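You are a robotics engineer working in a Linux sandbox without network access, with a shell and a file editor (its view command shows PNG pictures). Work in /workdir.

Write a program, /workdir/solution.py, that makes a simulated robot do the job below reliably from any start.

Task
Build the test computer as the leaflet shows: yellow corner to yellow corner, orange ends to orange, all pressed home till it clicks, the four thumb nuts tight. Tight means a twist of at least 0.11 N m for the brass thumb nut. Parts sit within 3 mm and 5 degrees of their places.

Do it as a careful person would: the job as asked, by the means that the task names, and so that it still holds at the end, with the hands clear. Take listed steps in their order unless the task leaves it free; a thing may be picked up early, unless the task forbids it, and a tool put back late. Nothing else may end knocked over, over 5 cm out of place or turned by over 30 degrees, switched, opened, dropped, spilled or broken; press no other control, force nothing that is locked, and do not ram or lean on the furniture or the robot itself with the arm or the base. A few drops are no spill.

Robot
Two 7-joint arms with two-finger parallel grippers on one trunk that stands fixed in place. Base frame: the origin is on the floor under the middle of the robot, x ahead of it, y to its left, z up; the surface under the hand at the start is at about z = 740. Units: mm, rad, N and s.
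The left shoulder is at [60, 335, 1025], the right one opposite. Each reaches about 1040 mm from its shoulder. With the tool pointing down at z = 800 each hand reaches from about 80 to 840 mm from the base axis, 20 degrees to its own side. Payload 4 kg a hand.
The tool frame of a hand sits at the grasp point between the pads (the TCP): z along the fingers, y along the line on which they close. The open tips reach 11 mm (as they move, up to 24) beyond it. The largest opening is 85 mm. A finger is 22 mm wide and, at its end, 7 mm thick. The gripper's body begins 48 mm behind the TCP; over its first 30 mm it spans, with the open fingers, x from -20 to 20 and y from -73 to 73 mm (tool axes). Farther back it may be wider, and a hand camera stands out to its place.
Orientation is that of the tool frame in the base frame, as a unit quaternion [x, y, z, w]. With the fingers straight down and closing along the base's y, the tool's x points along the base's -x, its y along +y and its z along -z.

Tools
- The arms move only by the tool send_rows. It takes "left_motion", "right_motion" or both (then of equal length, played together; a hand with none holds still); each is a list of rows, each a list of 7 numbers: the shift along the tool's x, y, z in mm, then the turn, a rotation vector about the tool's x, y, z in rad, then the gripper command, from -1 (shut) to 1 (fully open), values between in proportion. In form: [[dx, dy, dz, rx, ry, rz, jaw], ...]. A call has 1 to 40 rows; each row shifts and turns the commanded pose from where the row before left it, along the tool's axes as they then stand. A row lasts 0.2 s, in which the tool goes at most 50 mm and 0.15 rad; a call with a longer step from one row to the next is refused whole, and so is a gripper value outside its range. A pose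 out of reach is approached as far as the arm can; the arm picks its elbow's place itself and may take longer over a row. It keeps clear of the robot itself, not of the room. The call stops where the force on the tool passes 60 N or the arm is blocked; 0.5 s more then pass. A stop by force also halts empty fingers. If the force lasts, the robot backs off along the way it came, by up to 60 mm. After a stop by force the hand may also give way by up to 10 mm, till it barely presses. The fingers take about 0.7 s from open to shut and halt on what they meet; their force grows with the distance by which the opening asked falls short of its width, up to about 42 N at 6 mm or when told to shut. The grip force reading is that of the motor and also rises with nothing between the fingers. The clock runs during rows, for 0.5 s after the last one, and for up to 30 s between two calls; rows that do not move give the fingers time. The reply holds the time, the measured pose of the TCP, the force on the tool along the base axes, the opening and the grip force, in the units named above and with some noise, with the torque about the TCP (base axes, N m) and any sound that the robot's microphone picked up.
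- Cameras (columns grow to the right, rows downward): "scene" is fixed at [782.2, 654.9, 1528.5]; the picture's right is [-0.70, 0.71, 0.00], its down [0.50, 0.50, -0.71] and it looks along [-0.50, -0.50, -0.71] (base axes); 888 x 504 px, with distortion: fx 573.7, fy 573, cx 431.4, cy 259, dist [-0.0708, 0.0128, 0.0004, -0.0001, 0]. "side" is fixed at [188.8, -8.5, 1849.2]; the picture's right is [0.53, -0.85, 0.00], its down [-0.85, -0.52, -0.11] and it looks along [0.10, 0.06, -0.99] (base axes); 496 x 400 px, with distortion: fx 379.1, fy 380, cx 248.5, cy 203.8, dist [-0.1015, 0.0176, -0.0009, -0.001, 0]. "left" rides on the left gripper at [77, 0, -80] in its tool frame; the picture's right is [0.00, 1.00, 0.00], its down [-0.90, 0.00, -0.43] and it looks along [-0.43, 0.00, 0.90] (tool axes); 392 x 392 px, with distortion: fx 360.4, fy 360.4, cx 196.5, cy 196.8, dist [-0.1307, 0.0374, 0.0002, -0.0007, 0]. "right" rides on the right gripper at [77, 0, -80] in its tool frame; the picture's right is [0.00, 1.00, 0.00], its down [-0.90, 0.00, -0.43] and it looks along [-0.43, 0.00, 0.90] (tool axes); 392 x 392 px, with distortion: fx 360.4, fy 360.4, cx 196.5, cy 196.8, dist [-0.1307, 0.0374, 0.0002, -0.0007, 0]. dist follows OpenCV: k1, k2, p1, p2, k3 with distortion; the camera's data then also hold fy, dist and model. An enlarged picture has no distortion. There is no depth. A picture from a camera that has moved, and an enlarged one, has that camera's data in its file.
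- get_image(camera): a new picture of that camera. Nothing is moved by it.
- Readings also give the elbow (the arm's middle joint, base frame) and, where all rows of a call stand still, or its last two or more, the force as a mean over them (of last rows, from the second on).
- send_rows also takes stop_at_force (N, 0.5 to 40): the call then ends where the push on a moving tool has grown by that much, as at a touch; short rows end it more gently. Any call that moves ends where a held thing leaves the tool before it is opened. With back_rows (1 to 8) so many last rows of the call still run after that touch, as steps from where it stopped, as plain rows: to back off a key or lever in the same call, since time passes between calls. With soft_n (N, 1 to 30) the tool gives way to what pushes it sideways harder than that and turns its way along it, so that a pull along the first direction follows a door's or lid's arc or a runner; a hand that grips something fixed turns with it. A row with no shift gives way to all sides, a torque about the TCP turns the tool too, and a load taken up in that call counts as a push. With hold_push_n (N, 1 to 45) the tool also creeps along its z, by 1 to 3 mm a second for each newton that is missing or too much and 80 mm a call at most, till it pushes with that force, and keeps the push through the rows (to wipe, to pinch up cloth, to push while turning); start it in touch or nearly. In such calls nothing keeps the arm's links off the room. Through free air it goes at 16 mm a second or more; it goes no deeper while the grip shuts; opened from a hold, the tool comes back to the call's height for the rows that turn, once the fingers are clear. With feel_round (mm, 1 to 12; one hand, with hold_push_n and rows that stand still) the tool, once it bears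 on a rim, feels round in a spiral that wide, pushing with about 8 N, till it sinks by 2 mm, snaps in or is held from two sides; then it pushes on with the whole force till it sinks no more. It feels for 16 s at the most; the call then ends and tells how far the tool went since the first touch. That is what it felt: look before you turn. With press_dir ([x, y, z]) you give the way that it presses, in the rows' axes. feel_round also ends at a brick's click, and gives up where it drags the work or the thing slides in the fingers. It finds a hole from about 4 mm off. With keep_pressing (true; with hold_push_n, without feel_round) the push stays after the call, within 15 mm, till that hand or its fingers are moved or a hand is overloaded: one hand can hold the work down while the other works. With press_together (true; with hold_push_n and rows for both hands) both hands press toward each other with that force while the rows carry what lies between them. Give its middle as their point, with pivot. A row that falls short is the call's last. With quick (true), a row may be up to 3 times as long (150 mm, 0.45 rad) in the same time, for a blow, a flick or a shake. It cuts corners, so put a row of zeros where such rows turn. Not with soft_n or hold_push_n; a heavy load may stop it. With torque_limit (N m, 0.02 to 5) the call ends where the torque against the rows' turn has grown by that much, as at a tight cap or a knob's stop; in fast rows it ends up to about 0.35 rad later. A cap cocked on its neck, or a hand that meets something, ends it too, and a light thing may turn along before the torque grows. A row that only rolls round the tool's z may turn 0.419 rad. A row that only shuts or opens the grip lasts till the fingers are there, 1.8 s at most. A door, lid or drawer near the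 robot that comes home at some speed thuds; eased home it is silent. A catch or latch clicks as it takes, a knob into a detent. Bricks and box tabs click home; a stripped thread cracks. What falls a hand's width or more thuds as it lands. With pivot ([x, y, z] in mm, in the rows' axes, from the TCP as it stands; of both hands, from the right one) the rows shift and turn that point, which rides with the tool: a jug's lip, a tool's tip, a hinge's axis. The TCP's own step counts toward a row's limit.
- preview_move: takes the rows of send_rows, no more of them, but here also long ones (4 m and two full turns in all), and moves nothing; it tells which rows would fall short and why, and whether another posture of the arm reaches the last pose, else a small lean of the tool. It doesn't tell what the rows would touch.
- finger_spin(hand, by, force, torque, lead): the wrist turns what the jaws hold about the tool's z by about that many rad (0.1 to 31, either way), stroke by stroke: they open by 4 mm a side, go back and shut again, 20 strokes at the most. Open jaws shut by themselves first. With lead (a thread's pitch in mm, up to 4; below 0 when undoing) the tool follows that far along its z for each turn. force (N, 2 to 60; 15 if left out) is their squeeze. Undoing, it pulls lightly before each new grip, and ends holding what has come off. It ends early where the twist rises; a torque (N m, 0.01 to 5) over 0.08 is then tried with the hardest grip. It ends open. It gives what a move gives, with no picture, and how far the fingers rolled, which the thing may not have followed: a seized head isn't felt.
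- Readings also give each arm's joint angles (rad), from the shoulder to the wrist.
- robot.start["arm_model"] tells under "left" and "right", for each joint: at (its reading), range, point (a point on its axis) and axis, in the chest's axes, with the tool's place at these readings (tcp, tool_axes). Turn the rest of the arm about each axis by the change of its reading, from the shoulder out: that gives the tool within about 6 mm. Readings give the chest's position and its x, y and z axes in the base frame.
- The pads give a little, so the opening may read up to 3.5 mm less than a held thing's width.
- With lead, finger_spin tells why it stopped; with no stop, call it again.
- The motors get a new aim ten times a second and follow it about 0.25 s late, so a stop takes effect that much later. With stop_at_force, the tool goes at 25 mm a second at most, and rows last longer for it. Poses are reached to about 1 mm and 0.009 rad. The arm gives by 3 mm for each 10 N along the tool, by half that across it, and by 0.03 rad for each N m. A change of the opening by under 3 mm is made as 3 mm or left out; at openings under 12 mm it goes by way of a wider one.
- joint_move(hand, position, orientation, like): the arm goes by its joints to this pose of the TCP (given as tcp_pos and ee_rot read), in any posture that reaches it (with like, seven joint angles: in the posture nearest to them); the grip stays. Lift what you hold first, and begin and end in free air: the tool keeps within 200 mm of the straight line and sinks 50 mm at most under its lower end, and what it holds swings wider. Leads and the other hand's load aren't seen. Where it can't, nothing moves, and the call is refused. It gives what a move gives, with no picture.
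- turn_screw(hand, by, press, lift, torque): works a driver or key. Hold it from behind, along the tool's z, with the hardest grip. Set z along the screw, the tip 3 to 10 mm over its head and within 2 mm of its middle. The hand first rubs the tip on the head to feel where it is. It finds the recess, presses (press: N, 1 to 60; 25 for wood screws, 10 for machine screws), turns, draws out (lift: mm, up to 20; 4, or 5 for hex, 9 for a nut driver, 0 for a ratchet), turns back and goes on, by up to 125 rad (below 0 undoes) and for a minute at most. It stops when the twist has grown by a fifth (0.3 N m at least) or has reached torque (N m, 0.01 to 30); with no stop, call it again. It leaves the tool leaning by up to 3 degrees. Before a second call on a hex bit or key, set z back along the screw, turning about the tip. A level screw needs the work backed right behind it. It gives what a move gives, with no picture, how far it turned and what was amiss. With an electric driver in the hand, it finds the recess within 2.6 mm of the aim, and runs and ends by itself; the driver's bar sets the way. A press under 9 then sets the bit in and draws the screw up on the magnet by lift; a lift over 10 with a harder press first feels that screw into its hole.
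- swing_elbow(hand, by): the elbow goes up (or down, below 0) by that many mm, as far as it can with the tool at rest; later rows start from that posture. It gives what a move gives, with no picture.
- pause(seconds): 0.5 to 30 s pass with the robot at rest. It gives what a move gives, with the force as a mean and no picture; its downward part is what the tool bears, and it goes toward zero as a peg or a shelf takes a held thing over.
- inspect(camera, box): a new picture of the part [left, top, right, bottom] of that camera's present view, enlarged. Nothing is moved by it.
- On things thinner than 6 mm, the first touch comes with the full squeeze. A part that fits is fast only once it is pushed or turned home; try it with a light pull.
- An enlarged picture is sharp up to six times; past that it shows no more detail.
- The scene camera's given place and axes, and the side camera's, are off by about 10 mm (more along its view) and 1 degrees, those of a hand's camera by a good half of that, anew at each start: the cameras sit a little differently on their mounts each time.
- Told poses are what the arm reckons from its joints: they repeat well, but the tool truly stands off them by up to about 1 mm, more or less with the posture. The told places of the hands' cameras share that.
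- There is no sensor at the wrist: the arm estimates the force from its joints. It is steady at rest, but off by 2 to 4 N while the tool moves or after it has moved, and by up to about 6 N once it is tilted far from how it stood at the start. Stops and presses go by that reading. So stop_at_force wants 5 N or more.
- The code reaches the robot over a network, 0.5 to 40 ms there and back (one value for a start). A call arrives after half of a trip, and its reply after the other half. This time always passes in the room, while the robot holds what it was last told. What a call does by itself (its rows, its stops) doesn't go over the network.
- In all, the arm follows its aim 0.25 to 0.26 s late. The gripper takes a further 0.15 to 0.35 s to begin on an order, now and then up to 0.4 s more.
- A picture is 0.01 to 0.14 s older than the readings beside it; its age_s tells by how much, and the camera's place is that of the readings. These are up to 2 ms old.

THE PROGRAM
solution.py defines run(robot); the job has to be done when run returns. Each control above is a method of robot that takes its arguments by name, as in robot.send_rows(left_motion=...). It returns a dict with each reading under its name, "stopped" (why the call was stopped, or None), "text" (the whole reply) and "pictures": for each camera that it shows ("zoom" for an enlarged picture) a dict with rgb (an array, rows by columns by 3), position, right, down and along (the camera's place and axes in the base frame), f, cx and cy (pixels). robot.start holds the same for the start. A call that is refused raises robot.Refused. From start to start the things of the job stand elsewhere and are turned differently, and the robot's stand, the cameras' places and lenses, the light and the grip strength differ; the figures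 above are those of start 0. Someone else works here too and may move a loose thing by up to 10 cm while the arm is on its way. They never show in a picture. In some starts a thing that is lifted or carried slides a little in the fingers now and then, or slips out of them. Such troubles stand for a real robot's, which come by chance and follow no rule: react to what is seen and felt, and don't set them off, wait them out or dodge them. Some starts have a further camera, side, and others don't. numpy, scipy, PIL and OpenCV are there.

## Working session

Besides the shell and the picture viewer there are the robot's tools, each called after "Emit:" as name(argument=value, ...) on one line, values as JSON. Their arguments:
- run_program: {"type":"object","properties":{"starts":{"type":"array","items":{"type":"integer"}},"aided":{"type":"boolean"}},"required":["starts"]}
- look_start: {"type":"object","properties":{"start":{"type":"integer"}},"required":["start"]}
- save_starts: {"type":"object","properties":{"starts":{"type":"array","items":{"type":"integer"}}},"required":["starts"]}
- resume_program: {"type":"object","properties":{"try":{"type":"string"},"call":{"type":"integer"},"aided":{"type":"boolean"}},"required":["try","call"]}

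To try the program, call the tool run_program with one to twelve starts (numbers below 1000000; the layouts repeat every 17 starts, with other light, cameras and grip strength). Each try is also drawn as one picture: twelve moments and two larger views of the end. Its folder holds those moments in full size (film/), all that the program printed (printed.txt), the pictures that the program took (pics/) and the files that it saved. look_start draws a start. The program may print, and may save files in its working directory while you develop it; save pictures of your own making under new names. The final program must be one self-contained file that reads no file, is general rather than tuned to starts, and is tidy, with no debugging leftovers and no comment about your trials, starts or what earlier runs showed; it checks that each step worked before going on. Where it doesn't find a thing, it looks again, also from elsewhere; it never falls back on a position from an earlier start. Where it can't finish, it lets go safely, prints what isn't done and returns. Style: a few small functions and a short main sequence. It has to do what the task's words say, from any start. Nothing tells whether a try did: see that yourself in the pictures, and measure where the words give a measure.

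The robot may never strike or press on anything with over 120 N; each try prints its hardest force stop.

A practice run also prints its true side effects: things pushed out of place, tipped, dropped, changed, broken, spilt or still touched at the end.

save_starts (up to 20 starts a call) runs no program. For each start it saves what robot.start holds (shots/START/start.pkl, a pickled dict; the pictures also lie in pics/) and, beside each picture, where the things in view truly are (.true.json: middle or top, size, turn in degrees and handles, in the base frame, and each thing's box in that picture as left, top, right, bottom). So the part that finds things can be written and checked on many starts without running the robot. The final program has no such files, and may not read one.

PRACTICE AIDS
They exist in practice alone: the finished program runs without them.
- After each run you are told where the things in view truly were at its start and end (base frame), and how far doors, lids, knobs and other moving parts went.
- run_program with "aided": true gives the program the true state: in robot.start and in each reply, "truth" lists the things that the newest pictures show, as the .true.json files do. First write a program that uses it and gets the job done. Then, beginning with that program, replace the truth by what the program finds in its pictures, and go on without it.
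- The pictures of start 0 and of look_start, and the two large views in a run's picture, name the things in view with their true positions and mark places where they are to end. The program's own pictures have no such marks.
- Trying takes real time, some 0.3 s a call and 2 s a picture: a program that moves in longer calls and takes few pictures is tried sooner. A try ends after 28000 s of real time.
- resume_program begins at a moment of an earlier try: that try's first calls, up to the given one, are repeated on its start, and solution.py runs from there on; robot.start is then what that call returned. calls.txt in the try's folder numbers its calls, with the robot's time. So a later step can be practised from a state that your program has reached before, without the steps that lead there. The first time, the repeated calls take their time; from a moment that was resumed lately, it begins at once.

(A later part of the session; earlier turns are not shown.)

```bash
cd /workdir; cat w/src/e_bench.py w/src/f_find.py w/src/g_plan.py
```

```text
# ---------------------------------------------------------------- the bench and the ways across it

class Bench:
    """What is known so far: the frame of the seated board, the parts and the hands."""

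    def __init__(self, robot):
        self.link = Link(robot)
        self.hands = [Hand(self.link, side) for side in ("left", "right")]
        self.parts, self.frame = kit_parts(), None
        self.board, self.active = self.parts[0], None

    def other(self, hand):
        return self.hands[hand is self.hands[0]]

    def things(self, *without):
        """Solids with their poses: the furnishings and the parts that lie or sit somewhere."""
        known = [(TRUNK, SAME)] + [(p.solid, p.pose) for p in self.parts if p.pose is not None and p not in without]
        if self.frame is None:
            return known + [(UNSEEN, SAME)]
        return known + [(s, self.frame) for s in (PLATE, HOLDERS, FLOORING, FURNITURE)] + [(LEAFLET, self.frame @ LEAFLET_PLACE)]

    def carried(self, *without):
        return [(solid, hand.tool() @ T) for hand in self.hands for solid, T in hand.load(hand.part not in without)]

    def obstacles(self, *without):
        return np.vstack([solid.at(T) for solid, T in self.things(*without)])

    def goals(self, part):
        return [(self.board.pose if self.board.seated else self.frame) @ part.seat @ turn("z", degrees) for degrees in part.turns]

    def goal(self, part, near):
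        return min(self.goals(part), key=lambda goal: apart(goal, near)[1])

    def screens(self, hand, point, radius, *without):
        """The pieces of known things that may hide a ball round the point from the hand's camera."""
        eye, near = (hand.tool() @ hand.mount)[:3, 3], []
        for solid, T in self.things(*without) + self.carried(*without):
            start, end = carry(inv(T), [eye, point])
            line = np.linspace(start, end, 12)[:, None]
            away = np.linalg.norm(np.maximum(np.abs(line - solid.pieces[:, :3]) - solid.pieces[:, 3:6], 0), axis=2)
            close = (away < np.linspace(10, radius + 10, 12)[:, None]).any(0)
            if close.any() and solid not in (FLOORING, FURNITURE, UNSEEN, WRIST, *without):
                near.append((Solid(solid.pieces[close]), T))
        return near

    def look(self, hand, point, radius, *without):
        return hand.look(point, radius, self.screens(hand, point, radius * 1.4, *without))


def room(hand, T, obstacles, load, q=None, own=3):
    """The least gap round the load and the arm with the tool at T; below zero if out of reach."""
    gap = min(gaps(solid.at(T @ place), obstacles).min() - 6 * (solid is WRIST) for solid, place in load)
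    if gap > -1:
        q = hand.arm.solve(T) if q is None else q
        gap = -99 if q is None else min(gap, gaps(hand.arm.limbs(q), obstacles[own:]).min() - 10)
    return gap


def line(A, B, step=15):
    v = untwist(inv(A) @ B)
    return [A @ twist(v * s) for s in np.linspace(0, 1, int(max(np.linalg.norm(v[:3]), 150 * np.linalg.norm(v[3:])) / step) + 2)[1:]]


def route(bench, hand, T):
    """Tool poses that lead to T, up and over whatever is in between; None if there is no such way."""
    start, load, q, obstacles = hand.tool(), hand.load(), hand.read("joint angles"), bench.obstacles()
    other, ends = bench.other(hand).boxes(), ((start, q), (T, hand.arm.solve(T)))
    tight = [min(room(hand, P, obstacles, load, angles), 10) - 1 for P, angles in ends]
    parted = min(25, *(room(hand, P, other, load, angles, 0) - 1 for P, angles in ends))

    def free(P, angles, need=None):
        need = need or min(20, *(gap + max(apart(P, end)[0] - 15, 0) / 8 for gap, end in zip(tight, (start, T))))
        return room(hand, P, obstacles, load, angles) > need and room(hand, P, other, load, angles, 0) > parted

    for level in min(start[2, 3], T[2, 3]) + np.arange(0, 360, 20):
        A, B = (hand.arm.raised(P, max(level - P[2, 3], 0)) for P in (start, T))
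        qa, qb = q if level <= start[2, 3] else hand.arm.solve(A), hand.arm.solve(B)
        if qa is not None and qb is not None:
            across = hand.arm.sweep(A, qa, B, qb)
            plumb = [(P, qa, min(tight[0], 2.5)) for P in line(start, A)] + [(P, qb, min(tight[1], 2.5)) for P in line(B, T)]
            if all(free(*step) for step in across + plumb):
                return [A, *(P for P, _ in across), T]
    return None


def park(bench, hand):
    if apart(hand.tool(), hand.resting_place())[0] > 20:
        hand.cross(route(bench, hand, hand.resting_place()) or [])


def travel(bench, hand, T):
    """Bring the tool to T through free air, with the other arm out of the way unless it holds something."""
    if hand.arm.solve(T) is None:
        raise Trouble(f"out of the {hand.side} arm's reach")
    bench.active = hand
    if not bench.other(hand).part:
        park(bench, bench.other(hand))
    if room(hand, T, bench.other(hand).boxes(), hand.load(), own=0) < 2:
        raise Trouble("the other arm is in the way")
    for _ in range(3):
        way = route(bench, hand, T)
        if way is None:
            raise Trouble(f"no free way for the {hand.side} arm")
        hand.cross(way)
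        distance, angle = apart(hand.tool(), T)
        if distance < 3 and angle < 2:
            return
    raise Trouble(f"the {hand.side} arm did not arrive")


# ---------------------------------------------------------------- finding things

SEEN, RECOGNISED = 0.28, 0.36
STATIONS = [(x, y, MAT) for x in (-110, 130) for y in (-330, -110, 110, 330)]
Clue = collections.namedtuple("Clue", "area colour spot rise")


def fit_mount(hand):
    """How the camera sits on the gripper, from the look of the open fingers; with the score of that fit."""
    views = [hand.look(carry(hand.tool(), (4, side * 45, -6)), 26) for side in (-1, 1)]
    for view in views:
        view.pose = SAME
    found = [inv(MOUNT) @ PAD_AXES]
    for depth, reach, cell in ((24, 12, 0.8), (4, 2, 0.4)):
        found = search(OPEN_PADS, [shift(z=d) @ found[0] for d in np.linspace(-depth, depth, 25)], views, (reach, reach, 0), cell, 3)
    T, score = max((fit(OPEN_PADS, T, views, 1, (10, 10, 10, 2, 2, 2), 0.001, 16) for T in found), key=lambda found: found[1])
    return PAD_AXES @ inv(T), score


def calibrate(hand):
    """Roll the hand till its fingers stand out from what is behind them, and learn the camera's place."""
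    q, fits = hand.read("joint angles"), []
    hand.follow([], rest=3)
    for roll in np.sign(q[6]) * np.array([1.6, 0.6, -0.4, -1.4, -2.4]):
        fits.append(fit_mount(hand))
        if fits[-1][1] > 0.44:
            break
        hand.follow([hand.arm.forward(np.r_[q[:6], roll])[0]], rest=3)
    hand.mount, score = max(fits, key=lambda found: found[1])
    if score < SEEN:
        raise Trouble(f"the {hand.side} camera does not show its fingers")


def visit(bench, point, distance, bearings, slants, without):
    """Take a camera to a free viewpoint with the point in sight; gives that hand and the bearing it looks toward."""
    obstacles, options = bench.obstacles(), []
    for hand, (rank, degrees), bearing in itertools.product(bench.hands, enumerate(slants), bearings):
        T = viewpoint(point, distance, bearing, degrees)
        q = None if hand.part else hand.arm.solve(T)
        if q is not None:
            options.append((rank + np.abs(q - hand.read("joint angles")).max() + (hand is not bench.active), hand, bearing, T, q))
    holders = [(solid, hand.tool() @ P) for hand in bench.hands if hand.part for solid, P in hand.load(False)]
    screens = [(solid, inv(P)) for solid, P in bench.things(*without) + holders if solid not in (UNSEEN, FLOORING, *without)]
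    for _, hand, bearing, T, q in sorted(options, key=lambda option: option[0]):
        eye = (T @ hand.mount)[:3, 3]
        hidden = any(solid.hides(*carry(back, [[point + 12 * unit(eye - point)], [eye]]), 2)[0] for solid, back in screens)
        if not hidden and room(hand, T, obstacles, bare(0, 85), q) > 12:
            with contextlib.suppress(Trouble):
                travel(bench, hand, T)
                hand.opening = 85
                hand.follow([], rest=1 + 4 * (hand.read("width") < 80))
                return hand, bearing
    return None, None


def survey(bench, point, radius, count, *without, slants=(35, 45, 25, 12), bearings=ROUND):
    """Views of a ball round the point from up to count different sides."""
    views = []
    for _ in range(count):
        hand, bearing = visit(bench, point, min(230 + radius, 380), bearings, slants, without)
        if hand is None:
            break
        views.append(bench.look(hand, point, radius, *without))
        bearings = [other for other in bearings if abs((other - bearing + 180) % 360 - 180) > 59]
    return views


def refit(bench, hand, solid, T, loose, reach=1.5, without=(), axes=SAME, focus=None):
    """Look at a solid that is within reach mm of T; gives its fitted pose and the score of the fit."""
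    point, radius = focus or (carry(T, solid.middle), solid.radius + reach + 3)
    view = bench.look(hand, point, radius, *without)
    if axes is SAME and slant(view.pose) > 55:
        axes = view.pose
    if reach > 2:
        T = search(solid, [T], [view], (reach, reach, 0), max(reach / 8, 0.4), axes=axes)[0]
    return fit(solid, T, [view], min(reach, 2), loose, axes=axes)


def find_kit(bench):
    """Spot the mat with its holders in a whole picture, then measure the plate from close by."""
    tiles = [shift(x, y, 740 - TABLE) @ turn("z", a) for x in range(240, 720, 70) for y in range(-560, 500, 70) for a in range(-24, 25, 4)]
    for camera, first in sorted(bench.link.robot.start["pictures"].items(), key=lambda item: item[0] != "scene"):
        picture = bench.link.robot.inspect(camera=camera, box=[0, 0, *first["rgb"].shape[1::-1]])["pictures"]["zoom"]
        pose = shift(*picture["position"])
        pose[:3, :3] = np.c_[picture["right"], picture["down"], picture["along"]]
        bench.frame = T = search(KIT, tiles, [View(picture, pose, cast(picture["rgb"]))], (40, 40, 0), 10)[0]
        views = survey(bench, carry(T, (10, -12, -14)), 200, 3, PLATE, HOLDERS)
        for solid, span, cell in ((KIT, 4, 6), (PLATE, 1, 2.5)) if views else ():
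            poses = [T @ shift(4 * cell * x, 4 * cell * y, 2 * cell * z) @ turn("z", cell * k / 3)
                     for x in range(-span, span + 1) for y in range(-span, span + 1) for z in (-1, 0, 1) for k in range(-2, 3)]
            T = search(solid, poses, views, (2 * cell, 2 * cell, 0), cell)[0]
        bench.frame, score = fit(PLATE, T, views, 4, (20, 20, 20, 0.001, 0.001, 5), 0.5, 20)
        if score > 0.42:
            return
    raise Trouble("the test frame was not found")


def confirm(bench, part):
    """Look closely whether the part is where it is thought to be; if not, it counts as lost."""
    solid, score = part.solid, 0
    views = survey(bench, carry(part.pose, solid.middle), solid.radius + 12, 2, part)
    if views:
        guesses = [search(solid, [part.pose @ turn("z", degrees + off) for off in (-3, 0, 3)], views, (5, 5, 0), solid.radius / 50 + 0.3)[0]
                   for degrees in range(0, 360 // len(part.turns), 90)]
        T, score = max((fit(solid, guess, views, 1.5, (5, 5, 0.2, 3, 3, 5), 0.6) for guess in guesses),
                       key=lambda found: found[1] * colouring(solid, found[0], views))
    if score > RECOGNISED:
        part.pose = T
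    else:
        part.lose()


def clues(bench, view, own, parts):
    """Patches of the parts' colours that no known thing accounts for, the largest first."""
    open_ground = (FLOORING, HOLDERS, BOARD, PLATE) if bench.board.seated else (FLOORING, HOLDERS)
    view.screens = [(solid, T) for solid, T in bench.things() + own if solid not in (WRIST, *open_ground)]
    floor, eye, found = bench.frame[2, 3] + MAT - 4, view.pose[:3, 3], []
    scale = view.f * np.cos(np.radians(slant(view.pose))) / (eye[2] - floor)
    for colour in {colour for part in parts for colour in part.solid.painted} - {"pale"}:
        mask = view.mask(colour).astype(np.uint8)
        spots = view.on_level(np.c_[columns, rows], floor)
        mask[rows, columns] = view.shows(spots, 4) & (carry(inv(bench.frame), spots)[:, 0] > TABLE_EDGE + 8)
        mask = cv2.morphologyEx(mask, cv2.MORPH_OPEN, np.ones((int(2.5 * scale) + 1,) * 2, np.uint8))
        _, _, stats, centres = cv2.connectedComponentsWithStats(mask)
        for area, centre in zip(stats[1:, 4] / scale ** 2, centres[1:]):
            spot = view.on_level(centre, bench.frame[2, 3] + 4)
            if not (bench.board.seated and np.all(np.abs(carry(inv(bench.frame), spot)[:2]) < (95, 105))):
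                spot = view.on_level(centre, floor)
            found.append(Clue(area, colour, spot, (eye - spot) / (eye - spot)[2]))
    return sorted(found, key=lambda clue: -clue.area)


def suspects(parts, clue, least):
    """One missing part of each kind that could show as this clue, with at least that share of its colour in sight."""
    return list({part.solid: part for part in reversed(parts) if part.pose is None and clue.colour in part.solid.painted
                 and least < clue.area / np.sort(np.ptp(part.solid.paint(clue.colour), axis=0))[1:].prod() < 3}.values())


def examine(bench, parts, clue):
    radius = max(part.solid.radius for part in parts)
    views = survey(bench, clue.spot + clue.rise * radius / 2, 12 + 1.6 * radius, 3)
    if len(views) > 1:
        T, score, part = max(((*recognise(part, views, clue), part) for part in parts), key=lambda found: found[1])
        if score > RECOGNISED:
            part.pose = T


def locate(bench, parts):
    """Search the bench for the missing parts: first where they last were, and each round from other sides."""
    for least, slants, bearings in ((0.35, (8, 20, 32), ROUND), (0.2, (30, 20, 40), ROUND[:6]), (0.1, (30, 20, 40), ROUND[6:])):
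        places, tried = [carry(bench.frame, station) for station in STATIONS], []
        hints = [np.r_[carry(part.last, part.solid.middle)[:2], places[0][2]] for part in parts if part.pose is None and part.last is not None]
        place = None
        while (hints or places) and any(part.pose is None for part in parts):
            place = hints.pop() if hints else places.pop(np.argmin([np.linalg.norm(other - (other if place is None else place)) for other in places]))
            for view in survey(bench, place, 200, 1, BOARD, PLATE, HOLDERS, slants=slants, bearings=bearings):
                own = bench.carried()
                while fresh := [clue for clue in clues(bench, view, own, parts) if suspects(parts, clue, least)
                                and all(np.linalg.norm(clue.spot - other.spot) > 12 for other in tried)]:
                    tried.append(fresh[0])
                    examine(bench, suspects(parts, fresh[0], least), fresh[0])


def take_stock(bench):
    """Find all the parts, the tall ones first, so that the hands keep clear of them."""
    for part in bench.parts:
        part.pose = None if part.home is None else bench.frame @ part.home
    for large in (True, False):
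        group = [part for part in bench.parts if (part.solid.radius > 50) == large]
        for part in group:
            if part.pose is not None:
                confirm(bench, part)
        locate(bench, group)


# ---------------------------------------------------------------- choosing grips

Move = collections.namedtuple("Move", "cost hand grip opening goal release")


def access(hand, T, width, obstacles):
    """The opening with which the hand can take or leave a thing of that width at T, and what the tightness costs."""
    if room(hand, T, obstacles, bare(width, width)) < 0.5 or any(hand.arm.solve(P) is None for P in (shift(z=40) @ T, T @ shift(z=-50))):
        return None
    q, best = hand.arm.solve(T), None
    hidden = min(gaps(SIGHT.at(T @ shift(z=-back) @ SIGHT_PLACE), obstacles)[0] for back in (5, 25)) < 0
    for play in (7, 4.5, 3, 2):
        opening = min(width + 2 * play, 85)
        gap = min(room(hand, T @ shift(z=-back), obstacles, bare(width, opening), q) for back in (0, 20, 45))
        cost = 3 * hidden + max(slant(T @ SIGHT_PLACE) - 45, 0) / 15 + 2 / max(gap, 0.01) + 12 / (opening - width)
        if gap > 0.5 and (best is None or cost < best[1]):
            best = opening, cost
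    return best


def steady_attitudes(solid):
    """Those of the solid's square attitudes in which it stays put on a flat top."""
    weights = solid.pieces[:, 3:6].prod(1)
    for R in (SAME, turn("x", 90), turn("x", -90), turn("y", 90), turn("y", -90)):
        corners = carry(R, solid.corners - weights @ solid.pieces[:, :3] / weights.sum())
        feet = corners[corners[:, 2] < corners[:, 2].min() + 1]
        if min(*-feet[:, :2].min(0), *feet[:, :2].max(0)) > -0.2 * feet[0, 2]:
            yield R


class Planner:
    """Ways to bring one part to its place: at once, after laying it down anew, or by passing it to the other hand."""

    def __init__(self, bench, part):
        self.bench, self.part, self.obstacles, self.known = bench, part, bench.obstacles(part), {}

    def reach(self, hand, pose, grip):
        key = hand.side, grip.width, *np.round(pose @ grip.pose, 2).ravel()
            self.known[key] = access(hand, pose @ grip.pose, grip.width, self.obstacles)

    def moves(self, start, goals, grips, care=20):
        """Moves with one grip from start to one of the goals, the less leaning ones first."""
        options = [(grip.cost + (lean / 40) ** 2 + (slant(goal @ grip.pose) / care) ** 2, grip, goal)
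                   for grip in grips if (lean := slant(start @ grip.pose)) < 66 for goal in goals if slant(goal @ grip.pose) < 81]
        for (cost, grip, goal), hand in itertools.product(sorted(options, key=lambda option: option[0]), self.bench.hands):
            take = self.reach(hand, start, grip)
            leave = take and self.reach(hand, goal, grip)
            if leave:
                q = [hand.read("joint angles"), hand.arm.solve(start @ grip.pose), hand.arm.solve(goal @ grip.pose)]
                yield Move(cost + take[1] + leave[1] + np.abs(np.diff(q, axis=0)).max(1).sum() / 6, hand, grip, take[0], goal, leave[0])

    def best(self, start, goals, grips=None, care=20):
        return min(itertools.islice(self.moves(start, goals, grips or self.part.grips, care), 24), key=lambda move: move.cost, default=None)

    def rests(self, like):
        """Poses on free parts of the mat, steady or in the attitude of the given pose."""
        solid, frame = self.part.solid, self.bench.frame
        clutter = np.vstack([other.at(T) for other, T in self.bench.things(self.part) if other is not FLOORING])
        spots = Solid([rod(x, y, 1, (MAT, MAT + 30)) for x in range(-120, 140, 20) for y in range(-380, 380, 20)]).at(frame)
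        free = gaps(spots, clutter)
        while free.max() > solid.radius + 12:
            spot = spots[free.argmax(), :3]
            free[np.linalg.norm(spots[:, :3] - spot, axis=1) < 90] = 0
            for R, yaw in itertools.product([shift(*-like[:3, 3]) @ like, *steady_attitudes(solid)], range(0, 360, 45)):
                T = turn("z", yaw) @ R @ shift(*-solid.middle)
                yield shift(*spot[:2], frame[2, 3] + MAT + 2 - carry(T, solid.corners)[:, 2].min()) @ T

    def detours(self):
        for rest in self.rests(self.part.pose):
            first = self.best(self.part.pose, [rest], care=40)
            second = first and self.best(rest, self.bench.goals(self.part))
            if second:
                yield first._replace(cost=first.cost + second.cost)

    def meeting(self, first, second):
        """A pose of the part in which both hands reach their grips, clear of each other; or None."""
        moves = first, second
        hands = [np.vstack([solid.at(move.grip.pose @ shift(z=-back)) for solid, _ in bare(move.grip.width, min(move.grip.width + 14, 85)) for back in (0, 25, 50)])
                 for move in moves]
        if gaps(*hands).min() < 4:
            return None
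        poses = shift(450, 0, 1000) @ attitudes(360)[::5] @ shift(*-self.part.solid.middle)
        strain = sum((((poses @ move.grip.pose @ shift(z=-310))[:, :3, 3] - move.hand.arm.shoulder - (330, 0, 150)) ** 2).sum(1) for move in moves)
        for pose in poses[np.argsort(strain)[:100]]:
            if all(self.reach(move.hand, pose, move.grip) for move in moves):
                limbs = [move.hand.arm.limbs(move.hand.arm.solve(pose @ move.grip.pose)) for move in moves]
                if gaps(*limbs).min() > 30:
                    return pose
        return None

    def handover(self):
        pose = self.part.pose
        takes = list(itertools.islice(self.moves(pose, [pose], self.part.grips, 90), 24))
        leaves = [move for goal in self.bench.goals(self.part) for move in itertools.islice(self.moves(goal, [goal], self.part.grips), 24)]
        for first, second in sorted(itertools.product(takes, leaves), key=lambda pair: pair[0].cost + pair[1].cost):
            meeting = None if first.hand is second.hand else self.meeting(first, second)
            if meeting is not None:
                return [move._replace(**{which: min(move.grip.width + 14, 85)}) for move, which in ((first._replace(goal=meeting), "release"), (second, "opening"))]
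        raise Trouble(f"no way was found to get hold of the {self.part.name}")

    def plan(self):
        """The moves to make next, and whether they end over the part's place."""
        direct = self.best(self.part.pose, self.bench.goals(self.part))
        if direct and direct.cost < 24:
            return [direct], True
        detour = min(itertools.islice(self.detours(), 8), key=lambda move: move.cost, default=None)
        if direct and not (detour and detour.cost < direct.cost + 6):
            return [direct], True
        return ([detour], False) if detour else (self.handover(), True)
```

```bash
cd /workdir; cat w/src/h_skills.py w/src/z_main.py; cat w/build.sh w/dev.py w/lg.sh w/rw.sh w/sh.py
```

```text
# ---------------------------------------------------------------- taking hold and letting go

RESTING, FIXED, IN_HAND = (5, 5, 0.05, 1, 1, 5), (1, 1, 0.1, 0.1, 0.1, 0.2), (2, 0.5, 0.05, 1, 2, 0.5)


def approach(bench, hand, T, opening):
    hand.set_jaws(min(opening, hand.opening))
    travel(bench, hand, T)
    hand.set_jaws(opening)


def withdraw(hand, opening):
    """Open the fingers and back off along them; a held part stays where it is."""
    part, tool, hand.part = hand.part, hand.tool(), None
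    if part:
        part.pose = tool @ hand.held
    hand.set_jaws(opening)
    hand.follow([tool @ shift(z=-12)], stride=6, rest=0)
    hand.follow([tool @ shift(z=-50)], stride=20, rest=2)


def grasp(bench, part, move):
    """Close the hand on the part after a last look at it."""
    hand, grip = move.hand, move.grip
    approach(bench, hand, part.pose @ grip.pose @ shift(z=-50), move.opening)
    pose, score = refit(bench, hand, part.solid, part.pose, RESTING, 5, [part], hand.tool() if bench.other(hand).part else SAME)
    if score < SEEN:
        grip.cost += 1
        raise Trouble(f"the {part.name} is not where it was")
    T = pose @ grip.pose
    hand.settle(T @ shift(z=-22))
    blocked = hand.feel(T, 9, 3)
    if not blocked:
        hand.set_jaws(0)
    if blocked or not -4 < hand.read("width") - grip.width < 3:
        grip.cost += 4
        withdraw(hand, move.opening)
        raise Trouble(f"the fingers missed the {part.name}")
    hand.part, hand.move, hand.held = part, move, inv(grip.pose)
    hand.held[[0, 2], 3] += (inv(hand.tool()) @ T)[[0, 2], 3]


def take(bench, part, move):
    grasp(bench, part, move)
    part.lose()
    hand, T = move.hand, move.hand.tool()
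    if hand.feel(shift(z=part.travel + 4) @ T, 25, 3):
        withdraw(hand, move.opening)
        part.seated = apart(part.last, bench.goal(part, part.last))[0] < 2
        raise Trouble(f"the {part.name} is fast")
    hand.follow([shift(z=part.travel + 40) @ T], stride=24)


def hand_over(bench, first, second):
    giver, part = first.hand, first.hand.part
    travel(bench, giver, first.goal @ inv(giver.held))
    giver.follow([])
    check_hold(bench, giver, True)
    part.pose = giver.tool() @ giver.held
    try:
        grasp(bench, part, second)
        withdraw(giver, first.release)
    finally:
        part.pose = None


def set_down(bench, hand, pose, opening):
    part, T = hand.part, pose @ inv(hand.held)
    travel(bench, hand, shift(z=25) @ T)
    hand.feel(T, 7, 3)
    withdraw(hand, opening)
    part.lose()


def put_away(bench, hand):
    """Lay the held part back where it was taken, or else on a free part of the mat."""
    planner = Planner(bench, hand.part)
    for pose in itertools.chain([shift(z=1) @ hand.part.last], planner.rests(hand.part.last)):
        way = planner.reach(hand, pose, hand.move.grip)
        if way and hand.part:
            with contextlib.suppress(Trouble):
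                return set_down(bench, hand, pose, way[0])


def check_hold(bench, hand, doubt):
    """Measure how the part sits in the fingers; where that is in doubt, with the other camera as well."""
    part, tool = hand.part, hand.tool()
    solid, was = part.solid, tool @ hand.held
    T, score = refit(bench, hand, solid, was, IN_HAND, 2, [part], tool)
    distance, angle = apart(was @ shift(*solid.middle), T @ shift(*solid.middle))
    if doubt or score < SEEN or distance > 1.5 or angle > 3:
        point, radius, pinch = carry(was, solid.middle), solid.radius + 15, tool @ shift(z=tip_reach(hand.move.grip.width) - 5)
        views = [bench.look(hand, point, radius, part), *survey(bench, point, radius, 2, part, slants=(70, 55, 85, 40))]
        slips = [pinch @ turn("y", degrees) @ inv(pinch) @ was for degrees in range(-40, 41, 2)]
        guesses = [T, *search(solid, slips, views, (10, 1, 14), solid.radius / 50 + 0.4, 4, tool)]
        T, score = max((fit(solid, guess, views, 1.5, (5, 0.3, 5, 1, 10, 1), 0.3, axes=tool) for guess in guesses), key=lambda found: found[1])
        if score < SEEN:
            raise Trouble(f"the {part.name} cannot be made out in the fingers")
    hand.held = inv(tool) @ T


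# ---------------------------------------------------------------- fitting and pressing home

PUSH, NUT_REST = 30, 4.7


def aim(bench, hand, doubt):
    """Hover over the held part's place and find that place anew; gives the part's pose there."""
    part, goal = hand.part, bench.goal(hand.part, hand.move.goal)
    for rise, unsure in ((70, True), (0, False))[not doubt:]:
        travel(bench, hand, shift(z=part.travel + 18 + rise) @ goal @ inv(hand.held))
        hand.follow([])
        check_hold(bench, hand, unsure)
    if part.solid is NUT:
        T, score = refit(bench, hand, STUD, goal, (2, 2, 0.05, 0.1, 0.1, 0.1), 2.5, [bench.board, PLATE])
        return T if score > SEEN else goal
    if part is not bench.board:
        T, score = refit(bench, hand, BOARD, bench.board.pose, FIXED, 1.5, [bench.board], focus=(goal[:3, 3], 60))
        if score > SEEN:
            return T @ inv(bench.board.pose) @ goal
    return goal


def place(bench, hand, doubt):
    """Bring the held part into its place and let go of it; tells whether it clicked."""
    part, clicks = hand.part, bench.link.clicks
    goal = aim(bench, hand, doubt)
    T, rest = goal @ inv(hand.held), NUT_REST * (part.solid is NUT)
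    travel(bench, hand, shift(z=part.travel + 14) @ T)
    hand.settle(shift(z=part.travel + 2.5) @ T)
    hand.feel(shift(z=rest - 7) @ T, 7)
    if part.presses:
        hand.send([np.zeros(6)] * 2, hold_push_n=PUSH, feel_round=2.5, press_dir=list(-hand.tool()[2, :3]))
    clicked, height = bench.link.clicks > clicks, hand.tool()[2, 3] - T[2, 3] - rest
    if not clicked and abs(height) > (max(2.5, part.travel - 3) if part.presses else 2.2):
        hand.follow([shift(z=part.travel + 18) @ T], stride=8)
        raise Trouble(f"the {part.name} stays {height:.1f} mm off its seat")
    withdraw(hand, hand.move.release)
    part.pose = shift(z=rest) @ goal
    return clicked


def press(bench, part):
    """Press the part home with the fingertips, till it clicks."""
    planner, clicks = Planner(bench, part), bench.link.clicks
    poses = [(hand, part.pose @ grip.pose, grip.width) for hand in bench.hands for grip in part.presses]
    free = [(hand, T, width) for hand, T, width in poses if room(hand, T, planner.obstacles, bare(width, width)) > 1]
    if not free:
        raise Trouble(f"no room to press the {part.name}")
    hand, T, width = min(free, key=lambda way: np.abs(way[0].arm.solve(way[1]) - way[0].read("joint angles")).max())
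    approach(bench, hand, shift(z=part.travel + 20) @ T, width)
    for force in (PUSH, PUSH + 10):
        hand.settle(shift(z=part.travel + 2) @ T)
        hand.feel(shift(z=-force) @ T, force, (part.travel + force + 3) / 39)
        if bench.link.clicks > clicks:
            break
    hand.follow([shift(z=part.travel + 30) @ T], stride=12)
    if bench.link.clicks == clicks:
        raise Trouble(f"the {part.name} did not click")


def check_seat(bench, part):
    goal = part.pose
    confirm(bench, part)
    if part.pose is None or np.any(np.array(apart(part.pose, goal)) > (2, 3)):
        raise Trouble(f"the {part.name} is not in its place")


# ---------------------------------------------------------------- tightening

def free_swing(hand, pose, obstacles):
    """The longest run of upright grips that the hand can roll through clockwise round a nut."""
    poses = [pose @ turn("z", -a) @ shift(z=9.7 + tip_reach(16)) @ DOWN for a in range(0, 360, 8)]
    free = [room(hand, T, obstacles, bare(14, 24)) > 2 for T in poses]
    runs = [[T for _, T in run] for ok, run in itertools.groupby(zip(free * 2, poses * 2), key=lambda pair: pair[0]) if ok]
    return max(runs, key=len, default=[])[:30]


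def run_down(hand, stroke, total):
    """Roll a nut on in strokes, with a grip so light that it slips once the nut bears."""
    n, rows = int(stroke / 0.41) + 1, []
    for opening, sign in ((13.5, 1), (24, -1)):
        rows += [[0, 0, 0, 0, 0, sign * stroke / n * (i > 0), opening / 42.5 - 1] for i in range(n + 1)]
    strokes, batch = int(total / stroke) + 1, 40 // len(rows)
    for done in range(0, strokes, batch):
        if hand.link.act("send_rows", **{f"{hand.side}_motion": rows * min(batch, strokes - done)})["stopped"]:
            raise Trouble("the hand was stopped while it turned a nut")


def tighten(bench, nut):
    seat = shift(*nut.pose[:2, 3], bench.goals(nut)[0][2, 3])
    hand, swing = max(((hand, free_swing(hand, seat, bench.obstacles(nut))) for hand in bench.hands),
                      key=lambda way: len(way[1]) + 4 * (way[0] is bench.active))
    if len(swing) < 4:
        raise Trouble("no room to turn the nut")
    approach(bench, hand, shift(z=30) @ swing[0], 24)
    pose, score = refit(bench, hand, NUT, nut.pose, (2, 2, 0.05, 0.1, 0.1, 0.1), 3, [nut])
    if score < SEEN:
        raise Trouble("the nut is not on its stud")
    start, stroke = shift(*(pose - seat)[:2, 3]) @ swing[0], np.radians(8 * (len(swing) - 1))
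    for total in (44, 8, 8, 16):
        hand.settle(start)
        run_down(hand, stroke, total)
        hand.settle(start)
        tight = "twist" in str(bench.link.act("finger_spin", hand=hand.side, by=min(stroke, 1.2), force=20, torque=0.16, lead=0.7)["stopped"])
        if tight:
            break
    withdraw(hand, 25)
    if not tight:
        raise Trouble("the nut does not come tight")
    nut.pose = seat


# ---------------------------------------------------------------- the job

def holder(bench):
    return next((hand for hand in bench.hands if hand.part), None)


def fetch(bench, part):
    """Get the part into a hand, with a grip that suits its place."""
    for _ in range(4):
        locate(bench, [part])
        if part.pose is None:
            raise Trouble(f"the {part.name} was not found")
        moves, ready = Planner(bench, part).plan()
        take(bench, part, moves[0])
        if len(moves) > 1:
            hand_over(bench, *moves)
        if ready:
            return
        set_down(bench, moves[0].hand, moves[0].goal, moves[0].release)
    raise Trouble(f"the {part.name} does not come to lie well")


def mount(bench, part, doubt):
    if not holder(bench):
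        fetch(bench, part)
    clicked = place(bench, holder(bench), doubt)
    if part.solid is NUT:
        tighten(bench, part)
    elif not part.presses:
        check_seat(bench, part)
    elif not clicked:
        press(bench, part)
    part.seated = True


def build_in(bench, part):
    """Mount a part; after a mishap look again and start over, with a fresh grip every third time."""
    for attempt in range(1, 9):
        try:
            mount(bench, part, doubt=holder(bench) is not None)
        except Trouble as trouble:
            print(f"Attempt {attempt}: {trouble}.")
        if part.seated:
            return
        if holder(bench) and attempt % 3 == 0:
            holder(bench).move.grip.cost += 4
            put_away(bench, holder(bench))
        part.lose()
    raise Trouble(f"the {part.name} could not be mounted")


def run(robot):
    bench = Bench(robot)
    try:
        for hand in bench.hands:
            calibrate(hand)
        find_kit(bench)
        take_stock(bench)
        for part in bench.parts:
            build_in(bench, part)
        print("The computer is built.")
    except Trouble as trouble:
        print(f"Stopped: {trouble}. Not mounted: {', '.join(part.name for part in bench.parts if not part.seated)}.")
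        if holder(bench):
            put_away(bench, holder(bench))
    for hand in bench.hands:
        with contextlib.suppress(Trouble):
            park(bench, hand)
#!/bin/bash
# build.sh exp.py ...  -> solution.py = src + dev + exps
cd /workdir; cat w/src/[a-y]_*.py w/dev.py "$@" > solution.py; python3 -m py_compile solution.py


import pickle, time, os, sys, glob, traceback
SHOTS = {}
LOG = open('log.txt', 'w')
DEG = np.array([1, 1, 1, 57.2958, 57.2958, 57.2958])
CALLS = [0]
CLOCK = [0.0]
def note(*a):
    with np.printoptions(precision=2, suppress=True, linewidth=220):
        print('[%d %.0f]' % (CALLS[0], CLOCK[0]), *[round(float(x), 2) if isinstance(x, (float, np.floating)) else x for x in a], file=LOG, flush=True)
def dv(T): return untwist(T) * DEG
def keep(name, hand, view, **more):
    SHOTS[name] = dict(rgb=np.clip(view.rgb, 0, 255).astype(np.uint8), f=view.f, cx=view.centre[0] + .5, cy=view.centre[1] + .5, tool=view.tool, side=hand.side, width=float(hand.read('width')), mount=hand.mount, **more)
    return view
def save():
    pickle.dump(SHOTS, open('shots.pkl', 'wb'))
START = int(os.getcwd().split('start')[-1].split('_')[0]) if 'start' in os.getcwd() else 0
LAYOUT = START % 17
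OFFSET = np.array({0:(0,0),3:(0,0),11:(0,0),4:(0,-150),5:(0,-150),6:(0,-150),15:(0,-150),16:(0,-200),9:(150,-350),12:(150,-450)}.get(LAYOUT,(0,-100))+(0,))
sys.path.insert(0,'/workdir/w')
class Spy:
    def __init__(self, robot, start=None):
        self._r, self.start, self.Refused = robot, start or robot.start, robot.Refused
    def __getattr__(self, name):
        f = getattr(self._r, name)
        def call(**k):
            CALLS[0] += 1
            r = f(**k)
            CLOCK[0] = r.get('time_s', CLOCK[0])
            if name not in ('inspect', 'get_image'):
                side = k.get('hand') or ('left' if 'left_motion' in k else 'right')
                opts = {a: b for a, b in k.items() if 'motion' not in a}
                rows = k.get(side + '_motion', ())
                extra = [l for l in r['text'].split('\n') if l.strip() and not l.startswith(('left_', 'right_', 'time_s', 'chest'))]
                print('[%d %.1f]' % (CALLS[0], CLOCK[0]), name, side[0], len(rows), opts or '', r[side + '_tcp_pos'], 'F', r[side + '_ft_force'], 'M', r[side + '_torque'], 'w', r[side + '_width'], r[side + '_grip_force'], 'q', r[side + '_joint angles'], *extra, file=RAW, flush=True)
            return r
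        return call
RAW = open('raw.txt', 'w')
def checkpoint(bench, label=''):
    st = dict(label=label, calls=CALLS[0], start=bench.link.robot.start, frame=bench.frame, time=bench.link.readings['time_s'],
              parts=[{k: v for k, v in vars(p).items() if k in ('pose', 'seated', 'sure', 'placed')} for p in bench.parts],
              hands=[dict(mount=h.mount, opening=h.opening, held=h.held, grip=h.grip and vars(h.grip), part=h.part and bench.parts.index(h.part)) for h in bench.hands])
    st['start'] = {k: ({c: {a: (b if a != 'rgb' else np.zeros(b.shape[:2] + (0,))) for a, b in p.items()} for c, p in v.items()} if k == 'pictures' else v) for k, v in st['start'].items()}
    bench.link.act('pause', seconds=0.5)
    st['calls'], st['time'] = CALLS[0], bench.link.readings['time_s']
    pickle.dump(st, open('state_%d_%.2f.pkl' % (CALLS[0], st['time']), 'wb'))
    note('CHECKPOINT', label, 'call', CALLS[0])
def open_bench(robot):
    t = robot.start['time_s']
    if t < 1:
        return Bench(Spy(robot)), False
    found = sorted(glob.glob('/workdir/runs/*_start%d*/state_*.pkl' % START), key=lambda f: (round(abs(float(f.split('_')[-1][:-4]) - t), 1), -os.path.getmtime(f)))
    st = pickle.load(open(found[0], 'rb'))
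    note('resumed', found[0], t)
    bench = Bench(Spy(robot, st['start']))
    bench.link.readings, bench.frame, CALLS[0] = robot.start, st['frame'], st['calls']
    for p, d in zip(bench.parts, st['parts']): vars(p).update(d)
    for h, d in zip(bench.hands, st['hands']):
        vars(h).update(d); h.part = None if d['part'] is None else bench.parts[d['part']]
        if d['grip']: h.grip = Grip.__new__(Grip); vars(h.grip).update(d['grip'])
    return bench, True
def sname(solid): return next((k for k, v in globals().items() if v is solid), '?')
_refit, _look = refit, Bench.look
LAST = []
def look_(self, hand, *a):
    v = _look(self, hand, *a); LAST[:] = [v]; return v
Bench.look = look_
def refit(bench, hand, solid, T, loose, reach=1.5, without=(), axes=np.eye(4), focus=None):
    P, sc = _refit(bench, hand, solid, T, loose, reach, without, axes, focus)
    who = sys._getframe(1).f_code.co_name
    m = carry(P, solid.middle) - carry(T, solid.middle)
    note('  refit', who, sname(solid), 'moved', m @ axes[:3, :3], dv(P @ inv(T))[3:] @ axes[:3, :3], 'score', sc, 'at', P[:3, 3])
    keep('%d_%s_%s' % (CALLS[0], who, sname(solid)), hand, LAST[0], T=P, solid=sname(solid))
    return P, sc
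#!/bin/bash
# lg.sh [n]: log of newest run(s)
n=$(ls /workdir/runs | tail -1 | cut -c1-3)
for d in /workdir/runs/${n}_*; do echo "== $d"; cat $d/log.txt; done
#!/bin/bash
# rw.sh [grep-pattern] : compact raw log of newest run
n=$(ls /workdir/runs | tail -1)
grep -E "${1:-.}" /workdir/runs/${2:-$n}/raw.txt | sed -E 's/q \[[^]]*\]//; s/(left|right) joints allow[^]]*\]//; s/the commanded pose now.*got//; s/the force on the tool changed by as much as was asked;/FORCE/; s/send_rows //' | cut -c1-${W:-260}
exec(open('/workdir/w/tools.py').read())
# sh.py regex cols [gain] [run]: montage of the kept pictures with overlays
run=sys.argv[4] if len(sys.argv)>4 else sorted(os.listdir('/workdir/runs'))[-1]
S=load(run);ks=[k for k in S if re.search(sys.argv[1],k)];gain=float(sys.argv[3]) if len(sys.argv)>3 else 1.2
ims=[]
for k in ks:
    p=S[k];v=mkview(p)
    ims.append(overlay(v,[(globals()[p['solid']],p['T'])] if 'solid' in p and not os.environ.get('PLAIN') else [],1,gain))
mont(ims,int(sys.argv[2]),names=ks,scale=float(os.environ.get('SC',1)));print(ks)
```

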